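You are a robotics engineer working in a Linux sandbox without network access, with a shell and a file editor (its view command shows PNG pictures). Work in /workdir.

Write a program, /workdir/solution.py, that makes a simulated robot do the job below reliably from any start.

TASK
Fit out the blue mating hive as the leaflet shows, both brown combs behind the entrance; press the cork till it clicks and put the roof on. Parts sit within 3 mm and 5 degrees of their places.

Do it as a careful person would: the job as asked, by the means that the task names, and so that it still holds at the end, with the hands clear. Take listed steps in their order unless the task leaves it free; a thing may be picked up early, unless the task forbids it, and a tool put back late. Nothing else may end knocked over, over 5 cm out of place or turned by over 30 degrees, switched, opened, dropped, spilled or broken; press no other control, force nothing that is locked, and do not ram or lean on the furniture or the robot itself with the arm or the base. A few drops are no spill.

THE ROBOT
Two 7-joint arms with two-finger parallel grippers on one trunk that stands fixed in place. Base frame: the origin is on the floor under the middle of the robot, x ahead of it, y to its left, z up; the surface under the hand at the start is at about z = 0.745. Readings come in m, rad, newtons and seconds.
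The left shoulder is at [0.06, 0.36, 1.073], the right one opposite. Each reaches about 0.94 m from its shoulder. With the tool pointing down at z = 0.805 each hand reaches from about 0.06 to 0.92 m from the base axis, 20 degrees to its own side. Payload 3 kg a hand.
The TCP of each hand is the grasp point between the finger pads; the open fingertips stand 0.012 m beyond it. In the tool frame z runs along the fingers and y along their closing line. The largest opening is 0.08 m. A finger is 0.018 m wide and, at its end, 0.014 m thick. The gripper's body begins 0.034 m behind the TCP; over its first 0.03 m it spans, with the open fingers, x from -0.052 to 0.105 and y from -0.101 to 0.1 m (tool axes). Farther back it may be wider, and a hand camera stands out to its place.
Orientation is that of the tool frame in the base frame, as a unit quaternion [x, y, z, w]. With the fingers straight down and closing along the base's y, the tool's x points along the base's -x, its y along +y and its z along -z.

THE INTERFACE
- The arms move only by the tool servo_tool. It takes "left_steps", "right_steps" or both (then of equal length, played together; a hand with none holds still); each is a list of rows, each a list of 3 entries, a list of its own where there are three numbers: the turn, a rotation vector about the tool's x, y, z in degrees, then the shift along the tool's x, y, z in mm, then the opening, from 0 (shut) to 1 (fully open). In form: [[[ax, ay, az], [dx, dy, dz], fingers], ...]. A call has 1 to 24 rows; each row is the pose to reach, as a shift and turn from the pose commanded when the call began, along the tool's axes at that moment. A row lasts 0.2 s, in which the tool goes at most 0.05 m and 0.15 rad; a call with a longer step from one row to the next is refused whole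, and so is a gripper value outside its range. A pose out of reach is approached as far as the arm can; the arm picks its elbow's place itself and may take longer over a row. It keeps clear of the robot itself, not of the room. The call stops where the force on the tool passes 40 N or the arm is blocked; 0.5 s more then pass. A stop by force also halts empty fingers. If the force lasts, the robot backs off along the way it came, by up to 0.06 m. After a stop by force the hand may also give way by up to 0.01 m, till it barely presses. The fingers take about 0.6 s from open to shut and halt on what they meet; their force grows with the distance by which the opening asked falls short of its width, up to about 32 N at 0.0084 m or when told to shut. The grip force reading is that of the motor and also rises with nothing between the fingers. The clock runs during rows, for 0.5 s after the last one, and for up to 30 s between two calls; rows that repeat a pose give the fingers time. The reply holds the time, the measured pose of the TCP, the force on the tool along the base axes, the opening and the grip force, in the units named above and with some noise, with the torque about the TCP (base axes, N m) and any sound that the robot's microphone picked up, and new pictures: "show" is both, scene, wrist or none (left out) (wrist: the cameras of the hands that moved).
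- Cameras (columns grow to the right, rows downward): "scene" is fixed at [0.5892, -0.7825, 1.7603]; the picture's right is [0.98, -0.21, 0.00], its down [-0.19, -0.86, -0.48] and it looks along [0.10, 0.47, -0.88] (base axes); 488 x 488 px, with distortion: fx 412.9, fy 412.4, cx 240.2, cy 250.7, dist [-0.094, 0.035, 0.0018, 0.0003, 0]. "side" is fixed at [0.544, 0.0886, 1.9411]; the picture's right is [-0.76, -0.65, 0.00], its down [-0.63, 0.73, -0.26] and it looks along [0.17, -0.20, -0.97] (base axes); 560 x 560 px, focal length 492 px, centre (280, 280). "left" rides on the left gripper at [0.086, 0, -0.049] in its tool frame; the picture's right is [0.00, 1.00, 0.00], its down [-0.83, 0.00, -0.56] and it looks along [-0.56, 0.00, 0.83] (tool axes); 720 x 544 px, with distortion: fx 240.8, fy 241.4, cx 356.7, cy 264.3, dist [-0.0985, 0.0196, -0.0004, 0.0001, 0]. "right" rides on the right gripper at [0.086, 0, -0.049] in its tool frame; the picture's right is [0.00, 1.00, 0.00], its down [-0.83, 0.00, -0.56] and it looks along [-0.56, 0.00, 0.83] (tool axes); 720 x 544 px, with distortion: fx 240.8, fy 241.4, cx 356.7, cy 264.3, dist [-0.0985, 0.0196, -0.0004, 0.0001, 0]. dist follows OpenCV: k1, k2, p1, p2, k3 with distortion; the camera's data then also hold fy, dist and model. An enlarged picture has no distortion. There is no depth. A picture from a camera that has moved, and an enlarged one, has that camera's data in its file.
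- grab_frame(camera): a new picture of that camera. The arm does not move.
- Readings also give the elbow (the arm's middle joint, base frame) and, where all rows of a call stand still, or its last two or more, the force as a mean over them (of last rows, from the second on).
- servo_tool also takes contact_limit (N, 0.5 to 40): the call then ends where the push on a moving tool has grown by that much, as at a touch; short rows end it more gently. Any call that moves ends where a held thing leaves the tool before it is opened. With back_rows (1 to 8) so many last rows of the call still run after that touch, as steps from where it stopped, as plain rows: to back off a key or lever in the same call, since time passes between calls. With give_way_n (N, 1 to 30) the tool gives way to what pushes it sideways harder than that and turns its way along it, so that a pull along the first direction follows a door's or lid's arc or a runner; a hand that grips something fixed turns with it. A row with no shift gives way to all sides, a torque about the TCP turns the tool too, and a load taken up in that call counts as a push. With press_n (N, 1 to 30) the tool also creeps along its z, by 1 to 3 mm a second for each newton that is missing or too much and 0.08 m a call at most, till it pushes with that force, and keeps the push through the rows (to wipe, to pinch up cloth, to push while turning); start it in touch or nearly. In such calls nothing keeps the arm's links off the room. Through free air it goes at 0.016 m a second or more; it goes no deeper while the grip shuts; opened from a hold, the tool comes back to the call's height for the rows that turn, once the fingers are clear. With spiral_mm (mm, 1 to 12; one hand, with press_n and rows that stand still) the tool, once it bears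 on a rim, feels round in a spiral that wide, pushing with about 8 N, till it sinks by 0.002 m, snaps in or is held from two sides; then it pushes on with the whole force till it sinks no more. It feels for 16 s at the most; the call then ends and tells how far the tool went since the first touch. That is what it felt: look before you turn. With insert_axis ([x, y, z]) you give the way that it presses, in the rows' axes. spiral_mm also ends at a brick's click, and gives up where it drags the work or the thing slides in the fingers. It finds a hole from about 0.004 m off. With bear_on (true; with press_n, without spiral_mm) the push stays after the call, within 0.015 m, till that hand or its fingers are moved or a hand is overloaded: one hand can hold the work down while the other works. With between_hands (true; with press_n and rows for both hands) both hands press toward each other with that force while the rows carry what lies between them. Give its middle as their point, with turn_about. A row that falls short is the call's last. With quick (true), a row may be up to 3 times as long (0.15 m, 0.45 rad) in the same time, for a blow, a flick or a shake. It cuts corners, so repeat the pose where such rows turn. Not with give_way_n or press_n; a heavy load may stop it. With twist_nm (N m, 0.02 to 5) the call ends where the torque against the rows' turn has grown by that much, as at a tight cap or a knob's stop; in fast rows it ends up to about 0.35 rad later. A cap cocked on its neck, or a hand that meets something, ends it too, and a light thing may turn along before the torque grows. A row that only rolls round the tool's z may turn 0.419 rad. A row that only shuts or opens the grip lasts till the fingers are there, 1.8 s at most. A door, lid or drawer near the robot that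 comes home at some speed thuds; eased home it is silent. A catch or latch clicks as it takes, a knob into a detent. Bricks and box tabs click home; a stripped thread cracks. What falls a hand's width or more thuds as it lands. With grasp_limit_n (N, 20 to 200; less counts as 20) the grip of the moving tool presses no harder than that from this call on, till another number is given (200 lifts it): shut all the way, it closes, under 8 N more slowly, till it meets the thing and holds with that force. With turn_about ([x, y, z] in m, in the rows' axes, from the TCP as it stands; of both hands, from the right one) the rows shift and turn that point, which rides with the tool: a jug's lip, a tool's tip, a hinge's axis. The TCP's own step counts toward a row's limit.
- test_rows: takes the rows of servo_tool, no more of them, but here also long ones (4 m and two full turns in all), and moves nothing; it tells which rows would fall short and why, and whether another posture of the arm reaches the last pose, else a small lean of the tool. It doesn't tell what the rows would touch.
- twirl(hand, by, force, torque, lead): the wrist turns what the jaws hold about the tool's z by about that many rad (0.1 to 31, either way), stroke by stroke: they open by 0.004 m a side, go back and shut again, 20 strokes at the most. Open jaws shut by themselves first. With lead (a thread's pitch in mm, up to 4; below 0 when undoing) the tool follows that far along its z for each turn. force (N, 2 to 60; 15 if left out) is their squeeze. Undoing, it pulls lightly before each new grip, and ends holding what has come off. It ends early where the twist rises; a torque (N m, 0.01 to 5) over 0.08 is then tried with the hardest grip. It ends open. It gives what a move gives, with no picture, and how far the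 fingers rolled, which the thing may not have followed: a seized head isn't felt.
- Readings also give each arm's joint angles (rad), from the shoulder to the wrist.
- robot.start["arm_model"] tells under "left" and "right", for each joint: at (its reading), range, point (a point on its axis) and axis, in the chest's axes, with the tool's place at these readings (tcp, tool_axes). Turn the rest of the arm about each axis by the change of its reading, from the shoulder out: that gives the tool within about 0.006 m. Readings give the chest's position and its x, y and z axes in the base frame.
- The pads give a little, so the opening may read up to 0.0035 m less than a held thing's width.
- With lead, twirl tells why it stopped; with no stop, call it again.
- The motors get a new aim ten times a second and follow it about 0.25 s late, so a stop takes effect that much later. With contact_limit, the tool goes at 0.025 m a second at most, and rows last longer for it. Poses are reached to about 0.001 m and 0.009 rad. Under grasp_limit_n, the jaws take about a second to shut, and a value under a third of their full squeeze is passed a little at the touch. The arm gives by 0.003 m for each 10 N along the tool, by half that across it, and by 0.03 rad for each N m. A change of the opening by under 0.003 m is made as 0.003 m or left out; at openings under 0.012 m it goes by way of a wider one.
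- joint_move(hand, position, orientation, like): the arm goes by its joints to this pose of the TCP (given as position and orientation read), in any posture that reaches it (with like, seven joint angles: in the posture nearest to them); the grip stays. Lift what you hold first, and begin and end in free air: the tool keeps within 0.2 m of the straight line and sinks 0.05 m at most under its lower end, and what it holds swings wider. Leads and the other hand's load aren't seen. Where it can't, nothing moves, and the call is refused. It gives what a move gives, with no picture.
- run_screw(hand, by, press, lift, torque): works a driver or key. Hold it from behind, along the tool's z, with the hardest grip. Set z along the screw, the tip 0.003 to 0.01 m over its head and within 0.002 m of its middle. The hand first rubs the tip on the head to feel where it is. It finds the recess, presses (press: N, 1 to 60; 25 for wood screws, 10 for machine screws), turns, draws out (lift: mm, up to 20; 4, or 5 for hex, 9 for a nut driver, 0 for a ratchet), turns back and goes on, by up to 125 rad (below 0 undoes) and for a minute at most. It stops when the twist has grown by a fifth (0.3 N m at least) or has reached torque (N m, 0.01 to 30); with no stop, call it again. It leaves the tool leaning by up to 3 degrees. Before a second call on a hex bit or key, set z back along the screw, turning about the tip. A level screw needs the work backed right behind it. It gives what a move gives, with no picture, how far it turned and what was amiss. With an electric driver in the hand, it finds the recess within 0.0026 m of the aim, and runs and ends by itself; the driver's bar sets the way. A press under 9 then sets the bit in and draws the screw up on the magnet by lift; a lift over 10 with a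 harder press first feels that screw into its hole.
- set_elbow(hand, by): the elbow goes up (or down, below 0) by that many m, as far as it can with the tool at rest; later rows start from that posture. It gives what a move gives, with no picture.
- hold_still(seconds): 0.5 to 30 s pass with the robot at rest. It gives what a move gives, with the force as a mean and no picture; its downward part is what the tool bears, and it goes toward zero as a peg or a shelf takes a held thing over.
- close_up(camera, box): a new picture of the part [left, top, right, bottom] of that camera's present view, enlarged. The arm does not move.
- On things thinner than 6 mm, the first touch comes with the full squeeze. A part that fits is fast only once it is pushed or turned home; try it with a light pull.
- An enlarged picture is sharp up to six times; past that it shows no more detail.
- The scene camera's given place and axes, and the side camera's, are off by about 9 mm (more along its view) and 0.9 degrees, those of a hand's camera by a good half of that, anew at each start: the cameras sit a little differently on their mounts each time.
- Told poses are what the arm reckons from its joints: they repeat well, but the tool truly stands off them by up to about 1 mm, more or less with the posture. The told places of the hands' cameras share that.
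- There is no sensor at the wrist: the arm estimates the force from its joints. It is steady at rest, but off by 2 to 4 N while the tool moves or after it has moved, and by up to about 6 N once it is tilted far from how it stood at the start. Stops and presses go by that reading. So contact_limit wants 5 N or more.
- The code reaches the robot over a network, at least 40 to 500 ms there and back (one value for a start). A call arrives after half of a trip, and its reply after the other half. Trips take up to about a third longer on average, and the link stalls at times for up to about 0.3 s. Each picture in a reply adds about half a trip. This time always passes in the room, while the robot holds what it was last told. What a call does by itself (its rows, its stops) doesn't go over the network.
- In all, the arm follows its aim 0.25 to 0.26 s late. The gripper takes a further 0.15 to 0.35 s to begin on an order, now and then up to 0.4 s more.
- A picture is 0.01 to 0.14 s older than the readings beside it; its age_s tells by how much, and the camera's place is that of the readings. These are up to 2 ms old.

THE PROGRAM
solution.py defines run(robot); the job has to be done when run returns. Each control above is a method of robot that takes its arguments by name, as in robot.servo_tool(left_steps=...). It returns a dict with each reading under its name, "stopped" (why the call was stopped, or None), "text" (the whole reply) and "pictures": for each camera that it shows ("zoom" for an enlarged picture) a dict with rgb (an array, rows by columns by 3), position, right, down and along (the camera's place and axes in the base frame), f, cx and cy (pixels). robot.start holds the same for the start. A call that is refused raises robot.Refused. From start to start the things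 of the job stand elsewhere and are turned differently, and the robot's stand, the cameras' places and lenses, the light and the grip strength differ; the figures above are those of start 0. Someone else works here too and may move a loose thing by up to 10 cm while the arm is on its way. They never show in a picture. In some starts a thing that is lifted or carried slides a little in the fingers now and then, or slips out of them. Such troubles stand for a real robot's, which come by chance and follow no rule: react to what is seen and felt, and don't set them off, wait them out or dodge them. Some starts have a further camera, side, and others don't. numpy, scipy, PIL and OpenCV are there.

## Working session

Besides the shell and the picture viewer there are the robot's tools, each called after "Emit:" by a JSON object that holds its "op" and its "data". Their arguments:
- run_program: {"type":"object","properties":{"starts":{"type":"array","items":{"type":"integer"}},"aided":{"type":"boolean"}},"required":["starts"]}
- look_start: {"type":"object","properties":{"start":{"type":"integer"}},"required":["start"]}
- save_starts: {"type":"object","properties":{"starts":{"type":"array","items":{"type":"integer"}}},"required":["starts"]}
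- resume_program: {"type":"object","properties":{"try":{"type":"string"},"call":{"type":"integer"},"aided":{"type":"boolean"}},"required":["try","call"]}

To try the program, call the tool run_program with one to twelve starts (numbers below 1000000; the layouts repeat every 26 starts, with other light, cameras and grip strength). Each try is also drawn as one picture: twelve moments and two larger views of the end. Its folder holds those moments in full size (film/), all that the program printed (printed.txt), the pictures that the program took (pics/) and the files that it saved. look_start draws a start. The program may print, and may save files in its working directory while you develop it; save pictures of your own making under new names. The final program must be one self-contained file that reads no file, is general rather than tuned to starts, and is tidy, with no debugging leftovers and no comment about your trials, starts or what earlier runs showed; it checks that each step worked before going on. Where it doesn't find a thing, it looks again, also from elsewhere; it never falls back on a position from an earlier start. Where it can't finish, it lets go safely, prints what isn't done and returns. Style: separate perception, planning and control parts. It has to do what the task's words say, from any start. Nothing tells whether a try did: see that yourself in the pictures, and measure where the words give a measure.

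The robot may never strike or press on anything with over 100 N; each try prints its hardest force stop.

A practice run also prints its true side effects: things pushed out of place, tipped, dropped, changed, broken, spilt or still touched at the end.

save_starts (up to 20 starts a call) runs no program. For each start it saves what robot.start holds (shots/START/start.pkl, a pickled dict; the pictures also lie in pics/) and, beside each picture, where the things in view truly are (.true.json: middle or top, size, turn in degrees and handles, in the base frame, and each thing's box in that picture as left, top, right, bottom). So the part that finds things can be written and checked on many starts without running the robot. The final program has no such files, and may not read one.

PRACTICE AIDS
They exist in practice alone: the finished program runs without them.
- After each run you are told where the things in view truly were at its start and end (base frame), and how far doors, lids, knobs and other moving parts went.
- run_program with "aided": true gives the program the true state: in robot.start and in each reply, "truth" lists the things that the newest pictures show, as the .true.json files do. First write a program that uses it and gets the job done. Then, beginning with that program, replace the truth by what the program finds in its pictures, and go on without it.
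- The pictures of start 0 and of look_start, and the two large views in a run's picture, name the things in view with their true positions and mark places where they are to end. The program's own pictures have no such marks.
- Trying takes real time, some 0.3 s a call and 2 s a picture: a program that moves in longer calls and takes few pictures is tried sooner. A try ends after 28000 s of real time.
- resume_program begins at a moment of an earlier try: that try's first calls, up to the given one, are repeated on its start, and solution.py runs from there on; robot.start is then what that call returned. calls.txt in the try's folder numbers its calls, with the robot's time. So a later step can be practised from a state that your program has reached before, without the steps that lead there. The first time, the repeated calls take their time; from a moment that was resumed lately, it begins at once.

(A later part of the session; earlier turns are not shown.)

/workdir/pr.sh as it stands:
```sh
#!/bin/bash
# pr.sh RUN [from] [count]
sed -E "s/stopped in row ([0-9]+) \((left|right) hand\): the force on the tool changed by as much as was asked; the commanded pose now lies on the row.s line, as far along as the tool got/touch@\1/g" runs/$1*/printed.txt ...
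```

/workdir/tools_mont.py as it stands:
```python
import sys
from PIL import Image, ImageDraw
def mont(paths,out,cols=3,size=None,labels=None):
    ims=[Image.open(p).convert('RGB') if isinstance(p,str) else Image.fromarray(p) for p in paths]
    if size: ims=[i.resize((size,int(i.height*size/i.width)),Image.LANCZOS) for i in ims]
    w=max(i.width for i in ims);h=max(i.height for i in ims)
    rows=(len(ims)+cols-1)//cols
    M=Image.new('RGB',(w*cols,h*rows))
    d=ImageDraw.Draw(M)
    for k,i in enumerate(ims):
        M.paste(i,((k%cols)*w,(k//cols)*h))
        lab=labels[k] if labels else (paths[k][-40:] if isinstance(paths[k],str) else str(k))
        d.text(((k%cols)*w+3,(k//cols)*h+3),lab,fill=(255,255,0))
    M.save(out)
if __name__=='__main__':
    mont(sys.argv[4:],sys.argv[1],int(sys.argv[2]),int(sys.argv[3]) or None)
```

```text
                                                                                                                                                                                                                                                                                                                                                                                                                                                                                                                                                                                                                                                                                                                                                                                                                                                                                                                                                                                                                                                                                                                                                                                                                                                                                                                                                                                                                                                                                                                                                                                                      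                                                                                                                                                                                                                                                                                                                                                                                                                                                                                                                                                                                                                                                                                                                                                                                                                                                                                                                                                      The hive is fitted out.
[361 1790s] end

start 18: the program ran to its end; ended at 1095 s after 486 calls; force stops 0; side effects: none; picture: runs/036_start18/film.png
truly, at the start (base frame, m): mating hive body middle [0.764, -0.137, 0.795], turned 6.0 degrees; yellow foundation frame middle [0.794, -0.412, 0.804], turned -84.0 degrees; brown comb frame middle [0.806, -0.541, 0.804], turned -84.0 degrees; brown comb frame middle [0.79, -0.37, 0.804], turned -84.0 degrees; yellow foundation frame middle [0.798, -0.455, 0.804], turned -84.0 degrees; yellow foundation frame middle [0.802, -0.498, 0.804], turned -84.0 degrees; queen excluder middle [0.785, -0.318, 0.799], turned -84.0 degrees; hive feeder middle [0.691, -0.565, 0.799], turned 81.0 degrees; bee fondant middle [0.678, -0.451, 0.79], turned 131.0 degrees; entrance gate middle [0.597, -0.414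, 0.759], turned -92.0 degrees; inner cover middle [0.653, 0.175, 0.767], turned 99.0 degrees; queen cell holder middle [0.681, -0.387, 0.784], turned -84.0 degrees; hive roof middle [0.917, 0.254, 0.788], turned -94.0 degrees; feed hole cork middle [0.675, -0.333, 0.794], turned -84.0 degrees; hive roof board middle [0.793, 0.256, 0.751], turned -88.0 degrees
truly, at the end (base frame, m): mating hive body middle [0.692, -0.101, 0.795], turned 6.0 degrees; yellow foundation frame middle [0.724, -0.086, 0.799], turned 6.0 degrees; brown comb frame middle [0.629, -0.095, 0.799], turned 6.0 degrees; brown comb frame middle [0.661, -0.091, 0.799], turned 6.0 degrees; yellow foundation frame middle [0.597, -0.097, 0.799], turned 6.0 degrees; yellow foundation frame middle [0.692, -0.088, 0.799], turned 5.0 degrees; queen excluder middle [0.743, -0.084, 0.795], turned 6.0 degrees; hive feeder middle [0.775, -0.081, 0.795], turned -174.0 degrees; bee fondant middle [0.774, -0.08, 0.79], turned -173.0 degrees; entrance gate middle [0.651, -0.164, 0.779], turned 6.0 degrees; inner cover middle [0.692, -0.09, 0.849], turned 6.0 degrees; queen cell holder middle [0.645, -0.095, 0.838], turned -54.0 degrees; hive roof middle [0.692, -0.088, 0.862], turned 6.0 degrees; feed hole cork middle [0.776, -0.081, 0.847], turned -55.0 degrees; frame board middle [0.73, -0.437, 0.79], turned -84.0 degrees
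                                                                                                                                                                                                                                                                                                                                                                                                                                                                                                                                                                                                                                                                                                                                                                                                                                                                                                                                                                                                                                                                                                                                                                                                                                                                                                                                                                                                                                                                                                                                                                                                                                                                                                                                                                                                                                                                                                                                                                                                                                                                                                                                                                                                                                                                                                                                                                                                                                                                                                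                  gate: the gate has shifted in the fingers|The hive is fitted out.
[486 2286s] end

start 19: the program ran to its end; ended at 7570 s after 2656 calls; force stops 0; side effects: none; picture: runs/036_start19/film.png
truly, at the start (base frame, m): mating hive body middle [0.75, -0.167, 0.795], turned -95.0 degrees; yellow foundation frame middle [0.845, -0.426, 0.804], turned -90.0 degrees; brown comb frame middle [0.845, -0.555, 0.804], turned -90.0 degrees; brown comb frame middle [0.845, -0.383, 0.804], turned -90.0 degrees; yellow foundation frame middle [0.845, -0.469, 0.804], turned -90.0 degrees; yellow foundation frame middle [0.845, -0.512, 0.804], turned -90.0 degrees; queen excluder middle [0.845, -0.331, 0.799], turned -90.0 degrees; hive feeder middle [0.684, -0.545, 0.799], turned 114.0 degrees; bee fondant middle [0.708, -0.465, 0.79], turned -90.0 degrees; entrance gate middle [0.663, -0.362, 0.782], turned -90.0 degrees; inner cover middle [0.686, 0.178, 0.765], turned -110.0 degrees; queen cell holder middle [0.725, -0.416, 0.784], turned -125.0 degrees; hive roof middle [0.887, 0.18, 0.788], turned 92.0 degrees; feed hole cork middle [0.735, -0.335, 0.794], turned -90.0 degrees
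truly, at the end (base frame, m): mating hive body middle [0.693, -0.132, 0.795], turned -96.0 degrees; yellow foundation frame middle [0.702, -0.166, 0.799], turned -95.0 degrees; brown comb frame middle [0.707, -0.103, 0.799], turned -95.0 degrees; brown comb frame middle [0.712, -0.071, 0.799], turned -96.0 degrees; yellow foundation frame middle [0.715, -0.039, 0.799], turned -96.0 degrees; yellow foundation frame middle [0.705, -0.134, 0.799], turned -96.0 degrees; queen excluder middle [0.7, -0.186, 0.795], turned -95.0 degrees; hive feeder middle [0.696, -0.217, 0.795], turned 84.0 degrees; bee fondant middle [0.695, -0.216, 0.79], turned -96.0 degrees; entrance gate middle [0.639, -0.08, 0.779], turned -96.0 degrees; inner cover middle [0.706, -0.132, 0.849], turned -95.0 degrees; queen cell holder middle [0.711, -0.085, 0.838], turned -95.0 degrees; hive roof middle [0.887, 0.18, 0.788], turned 92.0 degrees; feed hole cork middle [0.661, -0.453, 0.77], turned -125.0 degrees; frame board middle [0.78, -0.446, 0.79], turned -90.0 degrees
                                                                                                                                                                                                                                                                                                                                                                                                                                                                                                                                                                                                                                                                                                                                                                                                                                                                                                                                                                                                                                                                                                                                                                                                                                                                                                                                                                                          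                                                                                                                                                                                                                                                                                                                                                                                                                                                                                                                                                                                                                                                                                                                                                                       ot found|roof: the hive was not found|roof: the hive was not found|roof: the hive was not found|roof: the hive was not found|roof: the hive was not found|roof: the hive was not found|roof: the right arm did not get there: out of reach|roof: the hive was not found|roof: the hive was not found|roof: the hive was not found|roof: the hive was not found|roof: the hive was not found|Not done: cork, roof
[2656 12116s] end

start 20: the program ran to its end; ended at 1566 s after 590 calls; force stops 0; side effects: none; picture: runs/036_start20/film.png
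truly, at the start (base frame, m): mating hive body middle [0.699, -0.159, 0.795], turned 179.0 degrees; yellow foundation frame middle [0.795, -0.426, 0.804], turned -90.0 degrees; brown comb frame middle [0.795, -0.555, 0.804], turned -90.0 degrees; brown comb frame middle [0.795, -0.383, 0.804], turned -90.0 degrees; yellow foundation frame middle [0.795, -0.469, 0.804], turned -90.0 degrees; yellow foundation frame middle [0.795, -0.512, 0.804], turned -90.0 degrees; queen excluder middle [0.795, -0.331, 0.799], turned -90.0 degrees; hive feeder middle [0.664, -0.571, 0.799], turned 179.0 degrees; bee fondant middle [0.626, -0.467, 0.79], turned 60.0 degrees; entrance gate middle [0.613, -0.362, 0.782], turned -90.0 degrees; inner cover middle [0.667, 0.207, 0.767], turned -101.0 degrees; queen cell holder middle [0.685, -0.39, 0.784], turned -90.0 degrees; hive roof middle [0.925, 0.168, 0.786], turned -94.0 degrees; feed hole cork middle [0.685, -0.335, 0.794], turned -90.0 degrees; frame board middle [0.73, -0.445, 0.79], turned -90.0 degrees
truly, at the end (base frame, m): mating hive body middle [0.699, -0.159, 0.795], turned 179.0 degrees; yellow foundation frame middle [0.794, -0.174, 0.799], turned -1.0 degrees; brown comb frame middle [0.762, -0.172, 0.799], turned -1.0 degrees; brown comb frame middle [0.73, -0.171, 0.799], turned -1.0 degrees; yellow foundation frame middle [0.698, -0.171, 0.799], turned -1.0 degrees; yellow foundation frame middle [0.666, -0.17, 0.799], turned -1.0 degrees; queen excluder middle [0.647, -0.171, 0.795], turned -1.0 degrees; hive feeder middle [0.615, -0.171, 0.795], turned 179.0 degrees; bee fondant middle [0.614, -0.172, 0.79], turned -180.0 degrees; entrance gate middle [0.748, -0.101, 0.779], turned 179.0 degrees;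 inner cover middle [0.7, -0.171, 0.849], turned 179.0 degrees; queen cell holder middle [0.747, -0.173, 0.838], turned -75.0 degrees; hive roof middle [0.699, -0.171, 0.862], turned -1.0 degrees; feed hole cork middle [0.616, -0.169, 0.848], turned -89.0 degrees; frame board middle [0.73, -0.445, 0.79], turned -90.0 degrees
                                                                                                                                                                                                                                                                                                                                                                                                                                                                                                                                                                                                                                                                                                                                                                                                                                                                                                                                                                                                                                                                                                                                                                                                                                                                                                                                                                                                                                                                                                                                                                                                                                                                                                                                                                                                                                                                                                                                                                                                                                                                                                                                                         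                                     excluder: the excluder is not where it was|cork: the cork is not where it was|cork: no hand can get at it|cork: no hand can get at it|cork: no hand can get at it|cork: the cork was not found|cork: no hand can get at it|cork: no hand can get at it|cork: no hand can get at it|cork: no hand can get at it|cork: no hand can get at it|cork: no hand can get at it|Not done: cork
[590 3069s] end

start 21: the program ran to its end; ended at 970 s after 399 calls; force stops 0; side effects: none; picture: runs/036_start21/film.png
truly, at the start (base frame, m): mating hive body middle [0.77, -0.062, 0.795], turned 115.0 degrees; yellow foundation frame middle [0.836, -0.427, 0.804], turned -94.0 degrees; brown comb frame middle [0.826, -0.555, 0.804], turned -94.0 degrees; brown comb frame middle [0.839, -0.384, 0.804], turned -94.0 degrees; yellow foundation frame middle [0.833, -0.469, 0.804], turned -94.0 degrees; yellow foundation frame middle [0.829, -0.512, 0.804], turned -94.0 degrees; queen excluder middle [0.843, -0.331, 0.799], turned -94.0 degrees; hive feeder middle [0.712, -0.54, 0.799], turned -92.0 degrees; bee fondant middle [0.696, -0.455, 0.79], turned -94.0 degrees; entrance gate middle [0.644, -0.36, 0.763], turned -89.0 degrees; inner cover middle [0.76, 0.223, 0.767], turned -81.0 degrees; queen cell holder middle [0.696, -0.389, 0.78], turned -76.0 degrees; hive roof middle [0.923, 0.25, 0.788], turned -93.0 degrees; feed hole cork middle [0.733, -0.327, 0.794], turned -94.0 degrees; hive roof board middle [0.853, 0.253, 0.751], turned -93.0 degrees
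truly, at the end (base frame, m): mating hive body middle [0.716, -0.094, 0.795], turned 70.0 degrees; yellow foundation frame middle [0.703, -0.089, 0.799], turned -110.0 degrees; brown comb frame middle [0.694, -0.119, 0.799], turned -110.0 degrees; brown comb frame middle [0.683, -0.149, 0.799], turned 70.0 degrees; yellow foundation frame middle [0.671, -0.178, 0.799], turned -110.0 degrees; yellow foundation frame middle [0.715, -0.059, 0.799], turned -110.0 degrees; queen excluder middle [0.723, -0.041, 0.795], turned -110.0 degrees; hive feeder middle [0.732, -0.011, 0.795], turned 70.0 degrees; bee fondant middle [0.732, -0.012, 0.79], turned 70.0 degrees; entrance gate middle [0.755, -0.159, 0.779], turned 70.0 degrees; inner cover middle [0.704, -0.09, 0.849], turned 70.0 degrees; queen cell holder middle [0.687, -0.135, 0.838], turned -61.0 degrees; hive roof middle [0.704, -0.09, 0.862], turned -110.0 degrees; feed hole cork middle [0.733, -0.011, 0.847], turned -62.0 degrees; frame board middle [0.77, -0.44, 0.79], turned -94.0 degrees
                                                                                                                                                                                                                                                                                                                                                                                                                                                                                                                                                                                                                                                                                                                                                                                                                                                                                                                                                                                                                                                                                                                                                                                                                                                                                                                                                                                      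                                                                                                                                                                                                                                                                                                                                                                                                                                                                                                                                                                                                                                                                                                                                                                                                                                                                                                                                                                                                                                                                                                                                                                      The hive is fitted out.
[399 2206s] end

start 22: the program ran to its end; ended at 1214 s after 499 calls; force stops 0; side effects: none; picture: runs/036_start22/film.png
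truly, at the start (base frame, m): mating hive body middle [0.746, -0.133, 0.795], turned -131.0 degrees; yellow foundation frame middle [0.83, -0.433, 0.804], turned -87.0 degrees; brown comb frame middle [0.835, -0.562, 0.804], turned -87.0 degrees; brown comb frame middle [0.828, -0.39, 0.804], turned -87.0 degrees; yellow foundation frame middle [0.831, -0.476, 0.804], turned -87.0 degrees; yellow foundation frame middle [0.833, -0.519, 0.804], turned -87.0 degrees; queen excluder middle [0.825, -0.337, 0.799], turned -87.0 degrees; hive feeder middle [0.698, -0.558, 0.799], turned -87.0 degrees; bee fondant middle [0.694, -0.478, 0.79], turned -87.0 degrees; entrance gate middle [0.664, -0.323, 0.76], turned -157.0 degrees; inner cover middle [0.721, 0.195, 0.767], turned -72.0 degrees; queen cell holder middle [0.714, -0.43, 0.783], turned -76.0 degrees; hive roof middle [0.903, 0.262, 0.788], turned -83.0 degrees; feed hole cork middle [0.716, -0.347, 0.794], turned -87.0 degrees; hive roof board middle [0.833, 0.254, 0.751], turned -83.0 degrees
truly, at the end (base frame, m): mating hive body middle [0.693, -0.106, 0.795], turned -85.0 degrees; yellow foundation frame middle [0.698, -0.011, 0.799], turned -85.0 degrees; brown comb frame middle [0.704, -0.074, 0.799], turned -86.0 degrees; brown comb frame middle [0.7, -0.042, 0.799], turned -86.0 degrees; yellow foundation frame middle [0.706, -0.106, 0.799], turned -86.0 degrees; yellow foundation frame middle [0.707, -0.138, 0.799], turned -85.0 degrees; queen excluder middle [0.709, -0.156, 0.795], turned -85.0 degrees; hive feeder middle [0.712, -0.191, 0.795], turned -85.0 degrees; bee fondant middle [0.712, -0.191, 0.79], turned -87.0 degrees; entrance gate middle [0.63, -0.064, 0.779], turned -85.0 degrees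; inner cover middle [0.706, -0.104, 0.849], turned -85.0 degrees; queen cell holder middle [0.702, -0.057, 0.837], turned -45.0 degrees; hive roof middle [0.706, -0.104, 0.862], turned -85.0 degrees; feed hole cork middle [0.713, -0.189, 0.847], turned -70.0 degrees; frame board middle [0.765, -0.455, 0.79], turned -87.0 degrees
                                                                                                                                                                                                                                                                                                                                                                                                                                                                                                                                                                                                                                                                                                                                                                                                                                                                                                                                                                                                                                                                                                                                                                                                                                                                                                                                                                                                                                                                                                                                                                                                                                                                                                                                                                                                                                                                                                                                                                                                                                                                                                                                                    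                                                                                                                                                                                                                                                             cell holder: the cell holder is not where it was|cell holder: the jaws missed the cell holder|cell holder: the jaws missed the cell holder|The hive is fitted out.
[499 2599s] end

start 23: the program ran to its end; ended at 871 s after 400 calls; force stops 0; side effects: none; picture: runs/036_start23/film.png
truly, at the start (base frame, m): mating hive body middle [0.78, -0.095, 0.795], turned 95.0 degrees; yellow foundation frame middle [0.788, -0.434, 0.804], turned -92.0 degrees; brown comb frame middle [0.784, -0.563, 0.804], turned -92.0 degrees; brown comb frame middle [0.789, -0.391, 0.804], turned -92.0 degrees; yellow foundation frame middle [0.787, -0.477, 0.804], turned -92.0 degrees; yellow foundation frame middle [0.785, -0.52, 0.804], turned -92.0 degrees; queen excluder middle [0.791, -0.338, 0.799], turned -92.0 degrees; hive feeder middle [0.646, -0.564, 0.799], turned -61.0 degrees; bee fondant middle [0.65, -0.468, 0.79], turned -92.0 degrees; entrance gate middle [0.593, -0.344, 0.763], turned -121.0 degrees; inner cover middle [0.666, 0.229, 0.767], turned -85.0 degrees; queen cell holder middle [0.679, -0.394, 0.784], turned -92.0 degrees; hive roof middle [0.891, 0.234, 0.788], turned -38.0 degrees; feed hole cork middle [0.681, -0.339, 0.794], turned -92.0 degrees; hive roof board middle [0.746, 0.236, 0.751], turned -85.0 degrees
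truly, at the end (base frame, m): mating hive body middle [0.694, -0.049, 0.795], turned 165.0 degrees; yellow foundation frame middle [0.783, -0.084, 0.799], turned -15.0 degrees; brown comb frame middle [0.721, -0.067, 0.799], turned -15.0 degrees; brown comb frame middle [0.752, -0.076, 0.799], turned -15.0 degrees; yellow foundation frame middle [0.691, -0.061, 0.799], turned -15.0 degrees; yellow foundation frame middle [0.659, -0.053, 0.799], turned -15.0 degrees; queen excluder middle [0.641, -0.047, 0.795], turned -15.0 degrees; hive feeder middle [0.609, -0.04, 0.795], turned -13.0 degrees; bee fondant middle [0.609, -0.04, 0.79], turned -10.0 degrees; entrance gate middle [0.754, -0.004, 0.779], turned 165.0 degrees; inner cover middle [0.691, -0.061, 0.849], turned 166.0 degrees; queen cell holder middle [0.737, -0.074, 0.838], turned -59.0 degrees; hive roof middle [0.691, -0.061, 0.862], turned -15.0 degrees; feed hole cork middle [0.609, -0.04, 0.847], turned -58.0 degrees; frame board middle [0.723, -0.451, 0.79], turned -92.0 degrees
                                                                                                                                                                                                                                                                                                                                                                                                                                                                                                                                                                                                                                                                                                                                                                                                                                                                                                                                                                                                                                                                                                                                                                                                                                                                                                                                                                                     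                                                                                                                                                                                                                                                                                                                                                                                                                                                                                                                                                                                                                                                                                                                                                                                                                                                                                                                                                                                                                                                                                                                                                                       The hive is fitted out.
[400 1971s] end

start 24: the program ran to its end; ended at 741 s after 361 calls; force stops 0; side effects: none; picture: runs/036_start24/film.png
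truly, at the start (base frame, m): mating hive body middle [0.71, -0.079, 0.795], turned 133.0 degrees; yellow foundation frame middle [0.778, -0.417, 0.804], turned -85.0 degrees; brown comb frame middle [0.789, -0.546, 0.804], turned -85.0 degrees; brown comb frame middle [0.774, -0.374, 0.804], turned -85.0 degrees; yellow foundation frame middle [0.782, -0.46, 0.804], turned -85.0 degrees; yellow foundation frame middle [0.785, -0.503, 0.804], turned -85.0 degrees; queen excluder middle [0.77, -0.322, 0.799], turned -85.0 degrees; hive feeder middle [0.661, -0.537, 0.799], turned 89.0 degrees; bee fondant middle [0.645, -0.468, 0.79], turned -85.0 degrees; entrance gate middle [0.591, -0.369, 0.782], turned -85.0 degrees; inner cover middle [0.663, 0.244, 0.767], turned -88.0 degrees; queen cell holder middle [0.665, -0.391, 0.784], turned -85.0 degrees; hive roof middle [0.897, 0.232, 0.788], turned 162.0 degrees; feed hole cork middle [0.66, -0.336, 0.794], turned -85.0 degrees; frame board middle [0.715, -0.442, 0.79], turned -85.0 degrees
truly, at the end (base frame, m): mating hive body middle [0.712, -0.078, 0.795], turned 134.0 degrees; yellow foundation frame middle [0.769, -0.155, 0.799], turned -46.0 degrees; brown comb frame middle [0.747, -0.132, 0.799], turned -46.0 degrees; brown comb frame middle [0.725, -0.108, 0.799], turned -46.0 degrees; yellow foundation frame middle [0.703, -0.085, 0.799], turned -46.0 degrees; yellow foundation frame middle [0.68, -0.063, 0.799], turned -46.0 degrees; queen excluder middle [0.667, -0.049, 0.795], turned -46.0 degrees; hive feeder middle [0.645, -0.026, 0.795], turned 133.0 degrees; bee fondant middle [0.647, -0.025, 0.79], turned -48.0 degrees; entrance gate middle [0.787, -0.071, 0.779], turned 134.0 degrees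; inner cover middle [0.703, -0.087, 0.849], turned 134.0 degrees; queen cell holder middle [0.735, -0.122, 0.838], turned -72.0 degrees; hive roof middle [0.703, -0.087, 0.862], turned 134.0 degrees; feed hole cork middle [0.645, -0.026, 0.847], turned -54.0 degrees; frame board middle [0.715, -0.442, 0.79], turned -85.0 degrees
                                                                                                                                                                                                                                                                                                                                                                                                                                                                                                                                                                                                                                                                                                                                                                                                                                                                                                                                                                                                                                                                                                                                                                                                                                                                                                                                                                                                                                                                                                                                                                                                                                                                                                                                                                                                                                                                                                                                                                                                                                                                                                                                                    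                                                                                                                                                                                                                                                          yellow frame 1: the right arm did not get there: stopped in row 5 (rig|yellow frame 1: the right arm did not get there: stopped in row 6 (rig|The hive is fitted out.
[361 1751s] end
```

```bash
cd /workdir; for s in 14 15 19; do echo "=== $s"; f=runs/036_start$s/printed.txt; n=$(grep -n -m1 -E "hive is not where|hive was not" $f | cut -d: -f1); ./pr.sh 036_start$s $((n-14)) 32 170; done
```

```text
=== 14
[330 1890s] from_table -> r c=10.9 w=13 tcp=[0, -1, 44] lean=16 hd=-15 to None lean=16 hd=45
[332 1920s] follow cell holder True 0.61/575 [ 0.9 -0.  -0.5] [ 0.  -0.9  0.3] 
[334 1926s] follow cell holder True 0.71/660 [ 0.   0.1 -0.6] [0.4 0.7 0.4] 
[336 1933s] grip -> width 12.6 F [ 1.5  0.2 -0.1]
[342 1960s] load cell holder 0.83/447 [0.5 0.3 1.4] [-0.1 -2.7  0. ] 
[344 1971s] load cell holder 0.76/560 [-0.5 -0.1  0.2] [-0.1  0.4 -0.2] 
[346 1978s] insert -> True above seat [-0.4 -0.1  0.3] [-0.2 -0.  -0.1] F [ 3.8  1.  -0.1]
[353 2004s] locate cell holder 0.67  [690. 104. 765.] yaw -133 
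[359 2031s] locate cell holder 0.68  [691. 105. 768.] yaw -133 
[359 2032s] from_table -> l c=3.6 w=13 tcp=[0, 6, 47] lean=32 hd=37 to inner cover lean=45 hd=-30
[361 2041s] follow cell holder True 0.81/599 [ 2.8 -0.5 -0.1] [-1.1 -4.   0.1] 
[364 2052s] follow cell holder True 0.79/559 [-0.4 -1.1 -0.7] [-2.2 -2.5 -0.5] 
[366 2061s] grip -> width 12.6 F [-0.7 -1.2  2.7]
[371 2089s] follow hive False 0.28/114 [ 0.6 -0.5 -0.5] [ 0.  -0.  -0.3] 
cell holder: the hive is not where it was
[378 2134s] locate hive 0.00    
[384 2168s] locate hive 0.00    
[392 2220s] locate hive 0.00    
[405 2281s] follow frame board True 0.75/2260 [-0.   0.  -0.2] [-0.1  0.8  0. ] 
[405 2282s] follow roof True 0.88/1079 [-0.1 -0.4 -0.1] [-0.1  0.   0.1] 
[405 2282s] follow roof board True 0.80/372 [ 0.6 -0.2 -1. ] [-0. -0.  0.] 
[405 2290s] locate hive 0.45  [ 708. -189.  796.] yaw 85 
[409 2315s] locate hive 0.00    
[415 2348s] locate hive 0.00    
[423 2399s] locate hive 0.00    
[437 2471s] follow frame board True 0.71/1528 [-0.7 -0.5 -0.1] [-0.1  0.  -0. ] 
[437 2471s] follow roof True 0.86/868 [-0.5 -0.7  0.5] [-0.3  0.3 -0.5] 
[437 2471s] follow roof board True 0.79/402 [ 0.3  0.2 -0.1] [ 0.  -0.1 -0. ] 
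[437 2477s] locate hive 0.42  [ 708. -189.  796.] yaw 85 
[441 2504s] locate hive 0.00    
[447 2540s] locate hive 0.00    
[455 2607s] locate hive 0.00    
=== 15
[288 1633s] follow inner cover True 0.92/499 [-0.1 -0.1 -0.2] [ 0.3 -0.1  0.1] 
[290 1639s] follow inner cover True 0.89/486 [-0.4 -0.3  0.6] [ 0.1 -0.1  0. ] 
[292 1645s] grip -> width 13.7 F [-1.  -0.2  1.3]
[299 1679s] pin 0.67 [ 0.7 -0.4  0.9] [0.05 0.01 0.18]
[299 1683s] load inner cover 0.79/966 [-0.7 -0.   4.4] [ 0.1  0.3 -0.1] 
[301 1691s] insert -> True above seat [-1.  -0.7  0.5] [-0.  -0.1  0.3] F [ 1.5  1.1 -0.2]
[304 1696s] follow hive True 0.78/223 [ 0.3 -0.1  0.2] [-0.1  0.2 -0. ] 
[304 1697s] SEAT inner cover 0.84/495 off 1.1mm 0.1deg [-1.1  0.1 -0. ] [-0.   0.   0.1] 
[304 1697s] step =========== cell holder [ 0.8  1.1 -0.3] [-1.   1.1  1. ]
[304 1699s] from_table -> r c=0.3 w=13 tcp=[0, 0, 48] lean=1 hd=30 to inner cover lean=0 hd=60
[306 1707s] follow cell holder True 0.83/586 [ 0.1 -0.4  1.8] [ 3.   1.  -0.5] 
[308 1712s] follow cell holder True 0.79/473 [-0.4  1.1 -2.4] [ 0.7  0.1 -0.6] 
[310 1716s] grip -> width 12.9 F [ 1.5 -0.6  2.4]
[315 1741s] follow hive False 0.34/146 [-0.3 -0.8  0.2] [ 0.  -0.2  0.1] 
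cell holder: the hive is not where it was
[320 1766s] locate hive 0.00    
[328 1816s] locate hive 0.00    
[336 1889s] locate hive 0.00    
[349 1952s] follow frame board True 0.79/2229 [ 0.3 -1.  -0.3] [ 0.3  0.5 -0.2] 
[349 1952s] follow roof True 0.87/1275 [ 0.3  0.1 -0.1] [ 0.1 -0.1  0. ] 
[349 1953s] follow roof board True 0.71/444 [ 1.1  0.8 -1.8] [-0.  -0.2 -0.1] 
[349 1960s] locate hive 0.39  [ 666. -188.  795.] yaw 58 
[353 1993s] locate hive 0.00    
[361 2041s] locate hive 0.00    
[369 2118s] locate hive 0.00    
[382 2210s] follow frame board True 0.71/1451 [-0.6 -0.5 -0.1] [-0.2 -0.4 -0.1] 
[382 2211s] follow roof True 0.90/914 [-0.2  0.6  0.1] [ 0.5  0.2 -0. ] 
[382 2211s] follow roof board True 0.83/392 [ 0.1 -0.2  0.2] [0.2 0.1 0.1] 
[382 2217s] locate hive 0.33  [ 666. -188.  795.] yaw 58 
[383 2235s]    reply stopped in row 17 (right hand): the held thing left the tool; the commanded pose is now the measured one heard: thud | stopped in row 17 (right hand)
cell holder: the right arm did not get there: stopped in row 17 (right hand): the held thing left the tool; the commanded pose is now the measured one
[387 2248s] locate hive 0.00    
=== 19
[463 2444s] follow roof True 0.90/982 [-0.   0.3 -0. ] [0.2 0.3 0.1] 
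[463 2444s] follow roof board True 0.77/378 [ 0.1 -0.7 -0.9] [ 0.1 -0.1  0.1] 
[463 2449s] locate hive 0.40  [ 692. -133.  795.] yaw -95 
[467 2467s] locate hive 0.00    
[473 2495s] locate hive 0.00    
[481 2537s] locate hive 0.00    
[494 2580s] follow frame board True 0.75/2060 [ 0.2 -0.2  0.1] [-0.2 -0.2 -0.1] 
[494 2580s] follow cork True 0.02/13 [ 0.  -0.8 -0. ] [-0. -0. -0.] 
[494 2580s] follow roof True 0.81/1012 [-0.4 -0.6  0.1] [ 0.2 -0.2  0.2] 
[494 2580s] follow roof board True 0.81/299 [-0.5  0.2  0.8] [-0.2 -0.3 -0.1] 
[494 2586s] locate hive 0.33  [ 693. -133.  795.] yaw -95 
[498 2605s] locate hive 0.00    
[504 2640s] locate hive 0.00    
[512 2686s] locate hive 0.00    
cork: the hive was not found
[517 2718s] locate hive 0.00    
[523 2748s] locate hive 0.00    
[531 2796s] locate hive 0.00    
[544 2843s] follow frame board True 0.77/2623 [-0.6 -0.2 -0.1] [-0.1  0.2 -0. ] 
[544 2843s] follow cork True 0.03/22 [ 0.2  0.  -0. ] [-0.   0.1  0. ] 
[544 2843s] follow roof True 0.86/1088 [ 0.5  0.3 -0.1] [-0.4  0.1 -0.3] 
[544 2843s] follow roof board True 0.73/431 [0.6 0.5 0. ] [0.1 0.4 0. ] 
[544 2855s] locate hive 0.39  [ 692. -133.  795.] yaw -96 
[548 2878s] locate hive 0.00    
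[554 2908s] locate hive 0.00    
[562 2956s] locate hive 0.00    
[575 3007s] follow frame board True 0.77/2054 [0.3 0.4 0.3] [0.2 0.1 0.1] 
[575 3007s] follow cork True 0.02/10 [-0.2 -0.  -0. ] [-0. -0.  0.] 
[575 3007s] follow roof True 0.91/982 [-0.1  0.4  0.2] [0.2 0.2 0. ] 
[575 3007s] follow roof board True 0.77/378 [-0.1 -0.7 -0.7] [ 0.1 -0.1  0.1] 
[575 3015s] locate hive 0.41  [ 692. -133.  795.] yaw -95 
[579 3035s] locate hive 0.00    
```

```bash
cd /workdir && f=runs/036_start20/printed.txt; n=$(grep -n -m1 "step =========== cork" $f | cut -d: -f1); ./pr.sh 036_start20 $n 60 190 | grep -v "\] pin"; du -sh runs; df -h /workdir | tail -1
```

```text
[260 1451s] step =========== cork [ 0.3  0.2 -0.1] [ 0.3  0.6 -0.1]
[260 1451s] from_table -> r c=0.7 w=30 tcp=[0, 0, 27] lean=1 hd=45 to inner cover lean=1 hd=45
[262 1457s] follow cork True 0.72/576 [ 0.3 -0.3  1.7] [ 0.9 -0.  -0. ] 
[264 1464s] follow cork True 0.83/540 [ 0.2 -0.1 -0.6] [ 0.2  0.  -1. ] 
[266 1469s] grip -> width 28.5 F [ 1.8 -1.5  1.6]
[270 1480s] follow hive True 0.84/323 [-0.4 -0.4  0.3] [-0.2  0.2 -0.2] 
[271 1483s] load cork 0.79/664 [-0.4  0.4  0.9] [-0.3 -0.1  0.1] 
[273 1492s] insert -> True above seat [-0.1  0.4  2.8] [ 0.2 -0.2  0.2] F [ 1.3 -2.1  5.1]
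[276 1502s] follow hive True 0.83/545 [-0.4  0.3  0.3] [0.3 0.  0. ] 
[276 1503s] SEAT cork 0.87/575 off 3.8mm 0.5deg [-0.6  1.   3.7] [ 0.4 -0.2 -2.1] 
[280 1514s] follow hive True 0.71/1292 [ 0.1  0.1 -0.1] [-0.  -0.  -0.1] 
[280 1517s] SEAT cork 0.85/1724 off 3.1mm 1.0deg [-0.4  0.5  3. ] [ 0.8 -0.6 -1.5] 
[284 1530s] follow hive True 0.69/850 [ 0.2 -0.3 -0.1] [-0.2 -0.2  0.1] 
[284 1533s] SEAT cork 0.86/993 off 2.9mm 0.8deg [-0.1  0.7  2.8] [ 0.5 -0.6 -1.3] 
[284 1533s] locate cork 0.65 frame board [ 688. -337.  794.] yaw -91 
[284 1534s] from_table -> r c=0.7 w=30 tcp=[0, 0, 27] lean=1 hd=45 to inner cover lean=1 hd=60
[286 1540s] follow cork False 0.31/568 [-2.2  0.2 -0.2] [ 0.7 -1.7  0.1] 
cork: the cork is not where it was
[290 1552s] locate frame board 0.78  [ 729. -446.  790.] yaw -90 
[294 1566s] locate cork 0.00 frame board   
[300 1588s] locate cork 0.00 frame board   
[308 1618s] locate cork 0.00 frame board   
[319 1650s] follow hive True 0.81/1776 [-0.4 -0.2 -0.6] [ 0.2 -0.  -0.1] 
[319 1650s] follow frame board True 0.82/2404 [ 0.1  0.8 -0.1] [0.  0.2 0.1] 
[319 1650s] follow roof True 0.83/1247 [ 0.4 -0.4 -0.3] [-0.  -0.1  0. ] 
[319 1650s] follow roof board True 0.93/371 [ 0.5  0.1 -1.4] [-0.   0.  -0.1] 
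[319 1653s] locate cork 0.61  [ 953. -681.  768.] yaw -150 
[323 1667s] locate cork 0.00    
[329 1685s] locate cork 0.00    
[336 1713s] locate cork 0.73  [1080. -903.  765.] yaw -58 
[336 1713s] from_table -> NONE
[336 1714s] drag cork
[336 1727s] drag cork
cork: no hand can get at it
[336 1734s] locate cork 0.00    
[336 1734s] locate cork 0.00    
[336 1735s] locate cork 0.00    
[347 1783s] follow hive True 0.82/1795 [ 0.1 -0.  -0. ] [-0.  0.  0.] 
[347 1783s] follow frame board True 0.80/2429 [-0.1 -0.2  0.2] [-0.1  0.  -0. ] 
[347 1783s] follow roof True 0.84/1247 [-0.3  0.4  0.3] [ 0.  0. -0.] 
[347 1783s] follow roof board True 0.92/370 [-0.2  0.1  0.3] [ 0.1 -0.   0. ] 
[347 1787s] locate cork 0.61  [ 924. -672.  764.] yaw -4 
[351 1802s] locate cork 0.00    
[357 1822s] locate cork 0.00    
[365 1846s] locate cork 0.52  [1066. -890.  762.] yaw -63 
[365 1846s] from_table -> NONE
[365 1847s] drag cork
[365 1870s] drag cork
cork: no hand can get at it
[365 1882s] locate cork 0.00    
[365 1883s] locate cork 0.00    
[365 1883s] locate cork 0.00    
[376 1930s] follow hive True 0.82/1796 [-0.1 -0.2  0.1] [0. 0. 0.] 
[376 1930s] follow frame board True 0.80/2428 [-0.2  0.1 -0.2] [-0.  -0.1  0. ] 
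[376 1930s] follow roof True 0.86/1252 [ 0.2 -0.2 -0.1] [-0.  0.  0.] 
[376 1930s] follow roof board True 0.90/371 [ 0.2 -0.1 -0.2] [-0. -0.  0.] 
[376 1933s] locate cork 0.60  [ 856. -725.  764.] yaw 0 
[380 1948s] locate cork 0.45  [ 866. -701.  758.] yaw -11 
[386 1973s] locate cork 0.00    
11G	runs
/dev/vda        252G   12G   70G  15% /
```

```bash
cd /workdir && f=runs/036_start19/printed.txt; n=$(grep -n -m1 -E "hive False" $f | cut -d: -f1); ./pr.sh 036_start19 $((n-8)) 10 170; k=$(grep -m1 -E "hive False" $f | sed -E 's/^\[([0-9]+).*/\1/'); python3 tools_mont.py v/m.png 3 420 runs/036_start14/o371_fhive.jpg runs/036_start15/o315_fhive.jpg runs/036_start19/o${k}_fhive.jpg runs/036_start20/o284_lcork.jpg $(ls runs/036_start20/o33[0-6]_lcork.jpg | tail -1)  $(ls runs/036_start20/o37[7-9]_lcork.jpg runs/036_start20/o380_lcork.jpg| tail -1); cat src/c_fitting.py
```

```text
# ======================================================================================
# Perception, part 1: colours, camera views and fitting solids to the edges in pictures
# ======================================================================================

LONG_EDGE = 40      # pixels past which more of the same straight edge tells little more


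def ramp(value, start, end):
    return np.clip((value - start) / (end - start), 0, 1)


def likeness(material, rgb):
    """How much (0 to 1) each pixel looks like the material."""
    colour = COLOURS[material]
    hsv = cv2.cvtColor(np.asarray(rgb, np.float32).reshape(-1, 1, 3), cv2.COLOR_RGB2HSV).reshape(rgb.shape)
    off = np.abs((hsv[..., 0] - colour.hue + 180) % 360 - 180)
    return (ramp(off, colour.spread * 1.3, colour.spread * 0.8) * ramp(hsv[..., 1], *colour.saturation)
            * ramp(hsv[..., 2], *colour.brightness))


class Mount:
    """How a camera truly sits, against its told place: a shift and a turn in its own axes."""

    def __init__(self, shift_doubt, turn_doubt):
        self.error = np.zeros(6)
        self.doubt = np.r_[shift_doubt, [turn_doubt] * 3]

    @property
    def correction(self):
        return pose(rot(self.error[3:]), self.error[:3])


class View:
    """A picture with its camera, and the robot's own parts that may stand in it."""

    def __init__(self, picture, mount):
        self.rgb = np.asarray(picture["rgb"])[..., :3]
        left, _, right = np.linalg.svd(np.column_stack([picture[axis] for axis in ("right", "down", "along")]))
        self.told = pose(left @ right, picture["position"])
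        self.focal = float(picture["f"])
        self.centre = np.array([picture["cx"], picture["cy"]], float)
        self.size = np.array(self.rgb.shape[1::-1])
        if picture.get("dist") is not None:
            lens = np.array([[self.focal, 0, self.centre[0] - 0.5],
                             [0, picture.get("fy", self.focal), self.centre[1] - 0.5], [0, 0, 1]])
            plain = lens.copy()
            plain[1, 1] = self.focal
            self.rgb = cv2.undistort(self.rgb, lens, np.asarray(picture["dist"], float), None, plain)
        self.smooth = cv2.GaussianBlur(self.rgb.astype(np.float32), (0, 0), 0.8)
        self.mount, self.robot_parts = mount, []

    def slopes(self):
        """The brightness slopes (to the right, downward) in each pixel's most telling colour, evened for noise."""
        root = np.sqrt(self.smooth + 20)
        both = np.stack([cv2.Sobel(root, cv2.CV_32F, *order) * 3 for order in ((1, 0), (0, 1))], axis=-1)
        return np.take_along_axis(both, (both ** 2).sum(3).argmax(2)[..., None, None], 2)[:, :, 0]

    def grain(self):
        """The slope that noise and wood grain alone make in this picture."""
        return float(np.percentile(np.linalg.norm(self.slopes[::3, ::3], axis=2), 35))

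    def edges(self):
        """The pixels that lie on edges, a step along the edge from each, and how plain they are."""
        whole = (self.slopes * 10).astype(np.int16)
        least = 15 + 15 * self.grain
        rows, columns = np.nonzero(cv2.Canny(whole[..., 0].copy(), whole[..., 1].copy(), least, least, L2gradient=True))
        slopes = self.slopes[rows, columns]
        plainness = ramp(np.linalg.norm(slopes, axis=1), 1.5 + 1.5 * self.grain, 10 + 3 * self.grain)
        return np.column_stack([columns, rows]) + 0.5, unit(slopes[:, ::-1] * (-1, 1)), plainness

    @property
    def camera(self):
        return self.told @ self.mount.correction

    def project(self, points):
        local = apply(inverse(self.camera), points)
        return self.focal * local[..., :2] / np.maximum(local[..., 2:], 1e-3) + self.centre

    def rays(self, pixels):
        flat = (np.asarray(pixels, float) - self.centre) / self.focal
        return unit(np.concatenate([flat, np.ones(flat.shape[:-1] + (1,))], axis=-1)) @ self.camera[:3, :3].T

    def on_level(self, pixels, height):
        rays, origin = self.rays(pixels), self.camera[:3, 3]
        return origin + rays * (height - origin[2]) / np.minimum(rays[..., 2:], -1e-3)

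    def hits(self, pixels, body, others):
        """What these pixels should show, as cast gives it; the body has the index 0."""
        around = [other for other in (*others, *self.robot_parts) if other.name != body.name]
        return cast(self.camera[:3, 3], self.rays(pixels), [body, *around])

    def inside(self, pixels, margin=0):
        return np.all((pixels > margin) & (pixels < self.size - margin), axis=-1)

    def sample(self, image, pixels):
        grid = (pixels.reshape(-1, 1, 2) - 0.5).astype(np.float32)
        values = [cv2.remap(image, part, None, cv2.INTER_LINEAR, borderMode=cv2.BORDER_REPLICATE)
                  for part in np.array_split(grid, len(grid) // 30000 + 1)]
        return np.concatenate(values).reshape(pixels.shape[:-1] + image.shape[2:])

    def covered(self, bodies, counts):
        """The pixels on and just around those pieces of the bodies that count."""
        mask = np.zeros(self.size[::-1], np.uint8)
        for body in bodies:
            for piece in body.solid.pieces:
                points = apply(body.pose, piece.points)
                if counts(piece, points):
                    pixels = np.clip(self.project(points), -3000, 3000).astype(np.int32)
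                    cv2.fillConvexPoly(mask, cv2.convexHull(pixels), 1)
        return cv2.dilate(mask, np.ones((7, 7))) > 0

    def pixel_size(self, point):
        return max(apply(inverse(self.camera), point)[2], 0.02) / self.focal


@dataclass
class Outline:
    """Points on those edges of a body that a view should show."""
    local: np.ndarray        # in the body's frame
    normal: np.ndarray       # across the edge, in the picture
    materials: np.ndarray    # on the edge's two sides
    worth: np.ndarray        # pixels of edge that each point stands for; fewer on long edges and faint ones

    def select(self, chosen):
        return Outline(*(values[chosen] for values in vars(self).values()))


def outline(body, view, others, count=350):
    solid, eye = body.solid, view.camera[:3, 3]
    ends = solid.points[solid.edge_ends]
    facing = np.einsum("esk,ek->es", solid.edge_normals, apply(inverse(body.pose), eye) - ends.mean(1)) > 0
    gentle = (solid.edge_normals[:, 0] * solid.edge_normals[:, 1]).sum(1) > 0.9
    ahead = (apply(inverse(view.camera) @ body.pose, ends)[..., 2] > 0.01).all(1)
    edges = np.flatnonzero(np.where(gentle, facing[:, 0] != facing[:, 1], facing.any(1)) & ahead)
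    tips = view.project(apply(body.pose, ends[edges]))
    lengths = np.minimum(np.linalg.norm(tips[:, 1] - tips[:, 0], axis=1), 3000)
    counts = np.where(lengths < 3, 0, np.ceil(lengths / max(4.0, lengths.sum() / (3 * count)))).astype(int)
    which = np.repeat(np.arange(len(edges)), counts)
    share = (np.arange(len(which)) - np.repeat(np.cumsum(counts) - counts, counts) + 0.5) / counts[which]
    edge = edges[which]
    local = ends[edge, 0] + share[:, None] * (ends[edge, 1] - ends[edge, 0])
    normal = unit(tips[which, 1] - tips[which, 0]) @ np.array([[0.0, 1], [-1, 0]])
    points = apply(body.pose, local)
    pixels = view.project(points)
    seen = view.inside(pixels, 4)
    local, normal, which, points, pixels = (x[seen] for x in (local, normal, which, points, pixels))

    sides = np.concatenate([pixels - 0.3 * normal, pixels + 0.3 * normal])
    hits = view.hits(sides, body, others)
    length, face, material, owner = (x.reshape(2, len(pixels), *x.shape[1:]).swapaxes(0, 1) for x in hits)
    behind = np.minimum(length, 9.0) - np.linalg.norm(points - eye, axis=1)[:, None]
    slack = 0.6 * MM + 2 * view.pixel_size(body.middle)
    own, unhidden = owner == 0, behind > -slack
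    visible = own.any(1) & unhidden.any(1) & (own | unhidden).all(1)
    real = ((material[:, 0] != material[:, 1]) | ((face[:, 0] * face[:, 1]).sum(1) < 0.9)
            | (behind.max(1) > 2 * slack))
    clear = (material != "robot").all(1)
    shown = visible & real & clear
    worth = lengths[which] / counts[which]
    worth /= 1 + np.bincount(which, worth * shown)[which] / LONG_EDGE
    return Outline(local, normal, material, worth * np.where(material[:, 0] == material[:, 1], 0.4, 1)).select(shown)


def find_edges(view, pixels, shape, reach):
    """Search across each expected edge; gives how far off (px) the likeliest edge lies, and how plain it is."""
    steps = np.arange(-int(reach) - 4, int(reach) + 5)
    along = shape.normal @ np.array([[0.0, 1], [-1, 0]])
    grid = pixels[:, None] + steps[:, None] * shape.normal[:, None]
    profile = sum(view.sample(view.smooth, grid + side * along[:, None]) for side in (-1.5, 0, 1.5)) / 3
    slope = np.linalg.norm(profile[:, 2:] - profile[:, :-2], axis=2) / 2
    contrast = slope / np.sqrt(profile[:, 1:-1].max(2) + 20) * 12
    peak = (slope[:, 2:-2] >= slope[:, 1:-3]) & (slope[:, 2:-2] > slope[:, 3:-1])
    strength = np.where(peak & view.inside(grid[:, 3:-3], 2), contrast[:, 2:-2], 0)
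    plainness = ramp(strength, 0.5 + 1.2 * view.grain, 3 + 2.5 * view.grain)
    for material in COLOURS.keys() & set(shape.materials.ravel()):
        rows = np.flatnonzero((shape.materials == material).any(1))
        like, expected = likeness(material, profile[rows]), shape.materials[rows] == material
        before, after = np.maximum(like[:, :-6], like[:, 1:-5]), np.maximum(like[:, 5:-1], like[:, 6:])
        for side, seen in enumerate((before, after)):
            plainness[rows] *= np.where(expected[:, side, None], 0.1 + 0.9 * ramp(seen, 0, 0.5),
                                        1 - 0.7 * ramp(seen, 0.5, 1) * COLOURS[material].stands_out)
    score = plainness * np.minimum(strength, 25) ** 0.4 * np.exp(-0.5 * (steps[3:-3] / (0.7 * reach)) ** 2)
    rows, best = np.arange(len(pixels)), score.argmax(1)
    left, middle, right = (slope[rows, best + k] for k in (1, 2, 3))
    fraction = np.clip(0.5 * (left - right) / np.minimum(left - 2 * middle + right, -1e-6), -0.5, 0.5)
    return steps[best + 3] + fraction, plainness[rows, best]


@dataclass
class Estimate:
    """A body being fitted: the pose expected of it and how far it may stand off that (shift, turn)."""
    body: Body
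    doubt: np.ndarray
    axes: np.ndarray = field(default_factory=lambda: np.eye(3))
    pivot: np.ndarray = None        # the body's point that the shift refers to; its middle if none is given
    expected_worth: float = 0.0     # of its edges in the views
    found_worth: float = 0.0
    spread: np.ndarray = None

    def __post_init__(self):
        self.expected = self.body.pose.copy()
        self.body = self.body.at(self.body.pose.copy())
        self.pivot = self.body.solid.centre if self.pivot is None else self.pivot

    @property
    def centre(self):
        return apply(self.body.pose, self.pivot)

    @property
    def support(self):
        """How well the views bear it out, from 0 to 1."""
        return self.found_worth / (self.expected_worth + 10)


def doubt(xy_mm, z_mm, tilt_deg, yaw_deg):
    return np.array([xy_mm * MM, xy_mm * MM, z_mm * MM, tilt_deg * DEG, tilt_deg * DEG, yaw_deg * DEG])


def edge_equations(view, estimate, shape, targets):
    """Residuals (px) of outline points against found edges, with derivatives by body pose and camera mount."""
    camera, points = view.camera, apply(estimate.body.pose, shape.local)
    local = apply(inverse(camera), points)
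    residual = ((view.project(points) - targets) * shape.normal).sum(1)
    flat = local[:, :2] / local[:, 2:]
    by_local = np.column_stack([shape.normal, -(shape.normal * flat).sum(1)]) * view.focal / local[:, 2:]
    by_point = by_local @ camera[:3, :3].T
    by_body = np.hstack([by_point, np.cross(points - estimate.centre, by_point)])
    return residual, by_body, -np.hstack([by_local, np.cross(local, by_local)])


def fit(estimates, views, others=(), reaches_mm=(4, 2, 1, 0.6), mounts=(), count=350):
    """Move the bodies (and the given camera mounts) till their edges lie on those in the views."""
    size = 6 * (len(estimates) + len(mounts))
    for reach_mm in reaches_mm:
        matches = []
        for index, estimate in enumerate(estimates):
            body = estimate.body
            for view in views:
                shape = outline(body, view, others, count)
                if len(shape.local):
                    reach = float(np.clip(reach_mm * MM / view.pixel_size(body.middle), 2.5, 60))
                    pixels = view.project(apply(body.pose, shape.local))
                    offset, weight = find_edges(view, pixels, shape, reach)
                    matches.append((index, view, shape, pixels + offset[:, None] * shape.normal, weight, reach))
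        for tolerance in (0.6, 0.4, 0.3, 0.25):
            normal, gradient = np.zeros((size, size)), np.zeros(size)
            for index, view, shape, targets, weight, reach in matches:
                residual, by_body, by_mount = edge_equations(view, estimates[index], shape, targets)
                jacobian = np.zeros((len(residual), size))
                jacobian[:, 6 * index:6 * index + 6] = by_body
                if view.mount in mounts:
                    at = 6 * (len(estimates) + list(mounts).index(view.mount))
                    jacobian[:, at:at + 6] = by_mount
                scale = max(tolerance * reach, 0.8)
                weights = weight * shape.worth / (1 + (residual / scale) ** 2) ** 2 / (2.5 * scale) ** 2
                normal += jacobian.T @ (jacobian * weights[:, None])
                gradient += jacobian.T @ (residual * weights)
            for index, estimate in enumerate(estimates):
                block, axes = slice(6 * index, 6 * index + 6), np.kron(np.eye(2), estimate.axes)
                stiffness = axes @ np.diag(estimate.doubt ** -2.0) @ axes.T
                off = np.r_[estimate.centre - apply(estimate.expected, estimate.pivot),
                            rotvec(estimate.body.pose[:3, :3] @ estimate.expected[:3, :3].T)]
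                normal[block, block] += stiffness
                gradient[block] += stiffness @ off
            for index, mount in enumerate(mounts, len(estimates)):
                block = slice(6 * index, 6 * index + 6)
                normal[block, block] += np.diag(mount.doubt ** -2.0)
                gradient[block] += mount.error / mount.doubt ** 2
            step = -np.linalg.solve(normal, gradient).reshape(-1, 6)
            for estimate, change in zip(estimates, step):
                centre = estimate.centre
                estimate.body.pose = pose(rot(change[3:]), centre + change[:3]) @ shift(*-centre) @ estimate.body.pose
            for mount, change in zip(mounts, step[len(estimates):]):
                mount.error = mount.error + change
    for estimate, spread in zip(estimates, np.sqrt(np.diag(np.linalg.inv(normal))).reshape(-1, 6)):
        estimate.expected_worth, estimate.found_worth, estimate.spread = 0.0, 0.0, spread
    for index, view, shape, targets, weight, _ in matches:
        estimate = estimates[index]
        residual = edge_equations(view, estimate, shape, targets)[0]
        close = np.abs(residual) < max(1.3, 0.55 * MM / view.pixel_size(estimate.body.middle))
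        estimate.expected_worth += shape.worth.sum()
        estimate.found_worth += (shape.worth * weight)[close].sum()tail: invalid number of lines: ‘+-8’
Traceback (most recent call last):
  File "/workdir/tools_mont.py", line 16, in <module>
    mont(sys.argv[4:],sys.argv[1],int(sys.argv[2]),int(sys.argv[3]) or None)
    ~~~~^^^^^^^^^^^^^^^^^^^^^^^^^^^^^^^^^^^^^^^^^^^^^^^^^^^^^^^^^^^^^^^^^^^^
  File "/workdir/tools_mont.py", line 4, in mont
    ims=[Image.open(p).convert('RGB') if isinstance(p,str) else Image.fromarray(p) for p in paths]
         ~~~~~~~~~~^^^
FileNotFoundError: [Errno 2] No such file or directory: 'runs/036_start19/o_fhive.jpg'
```

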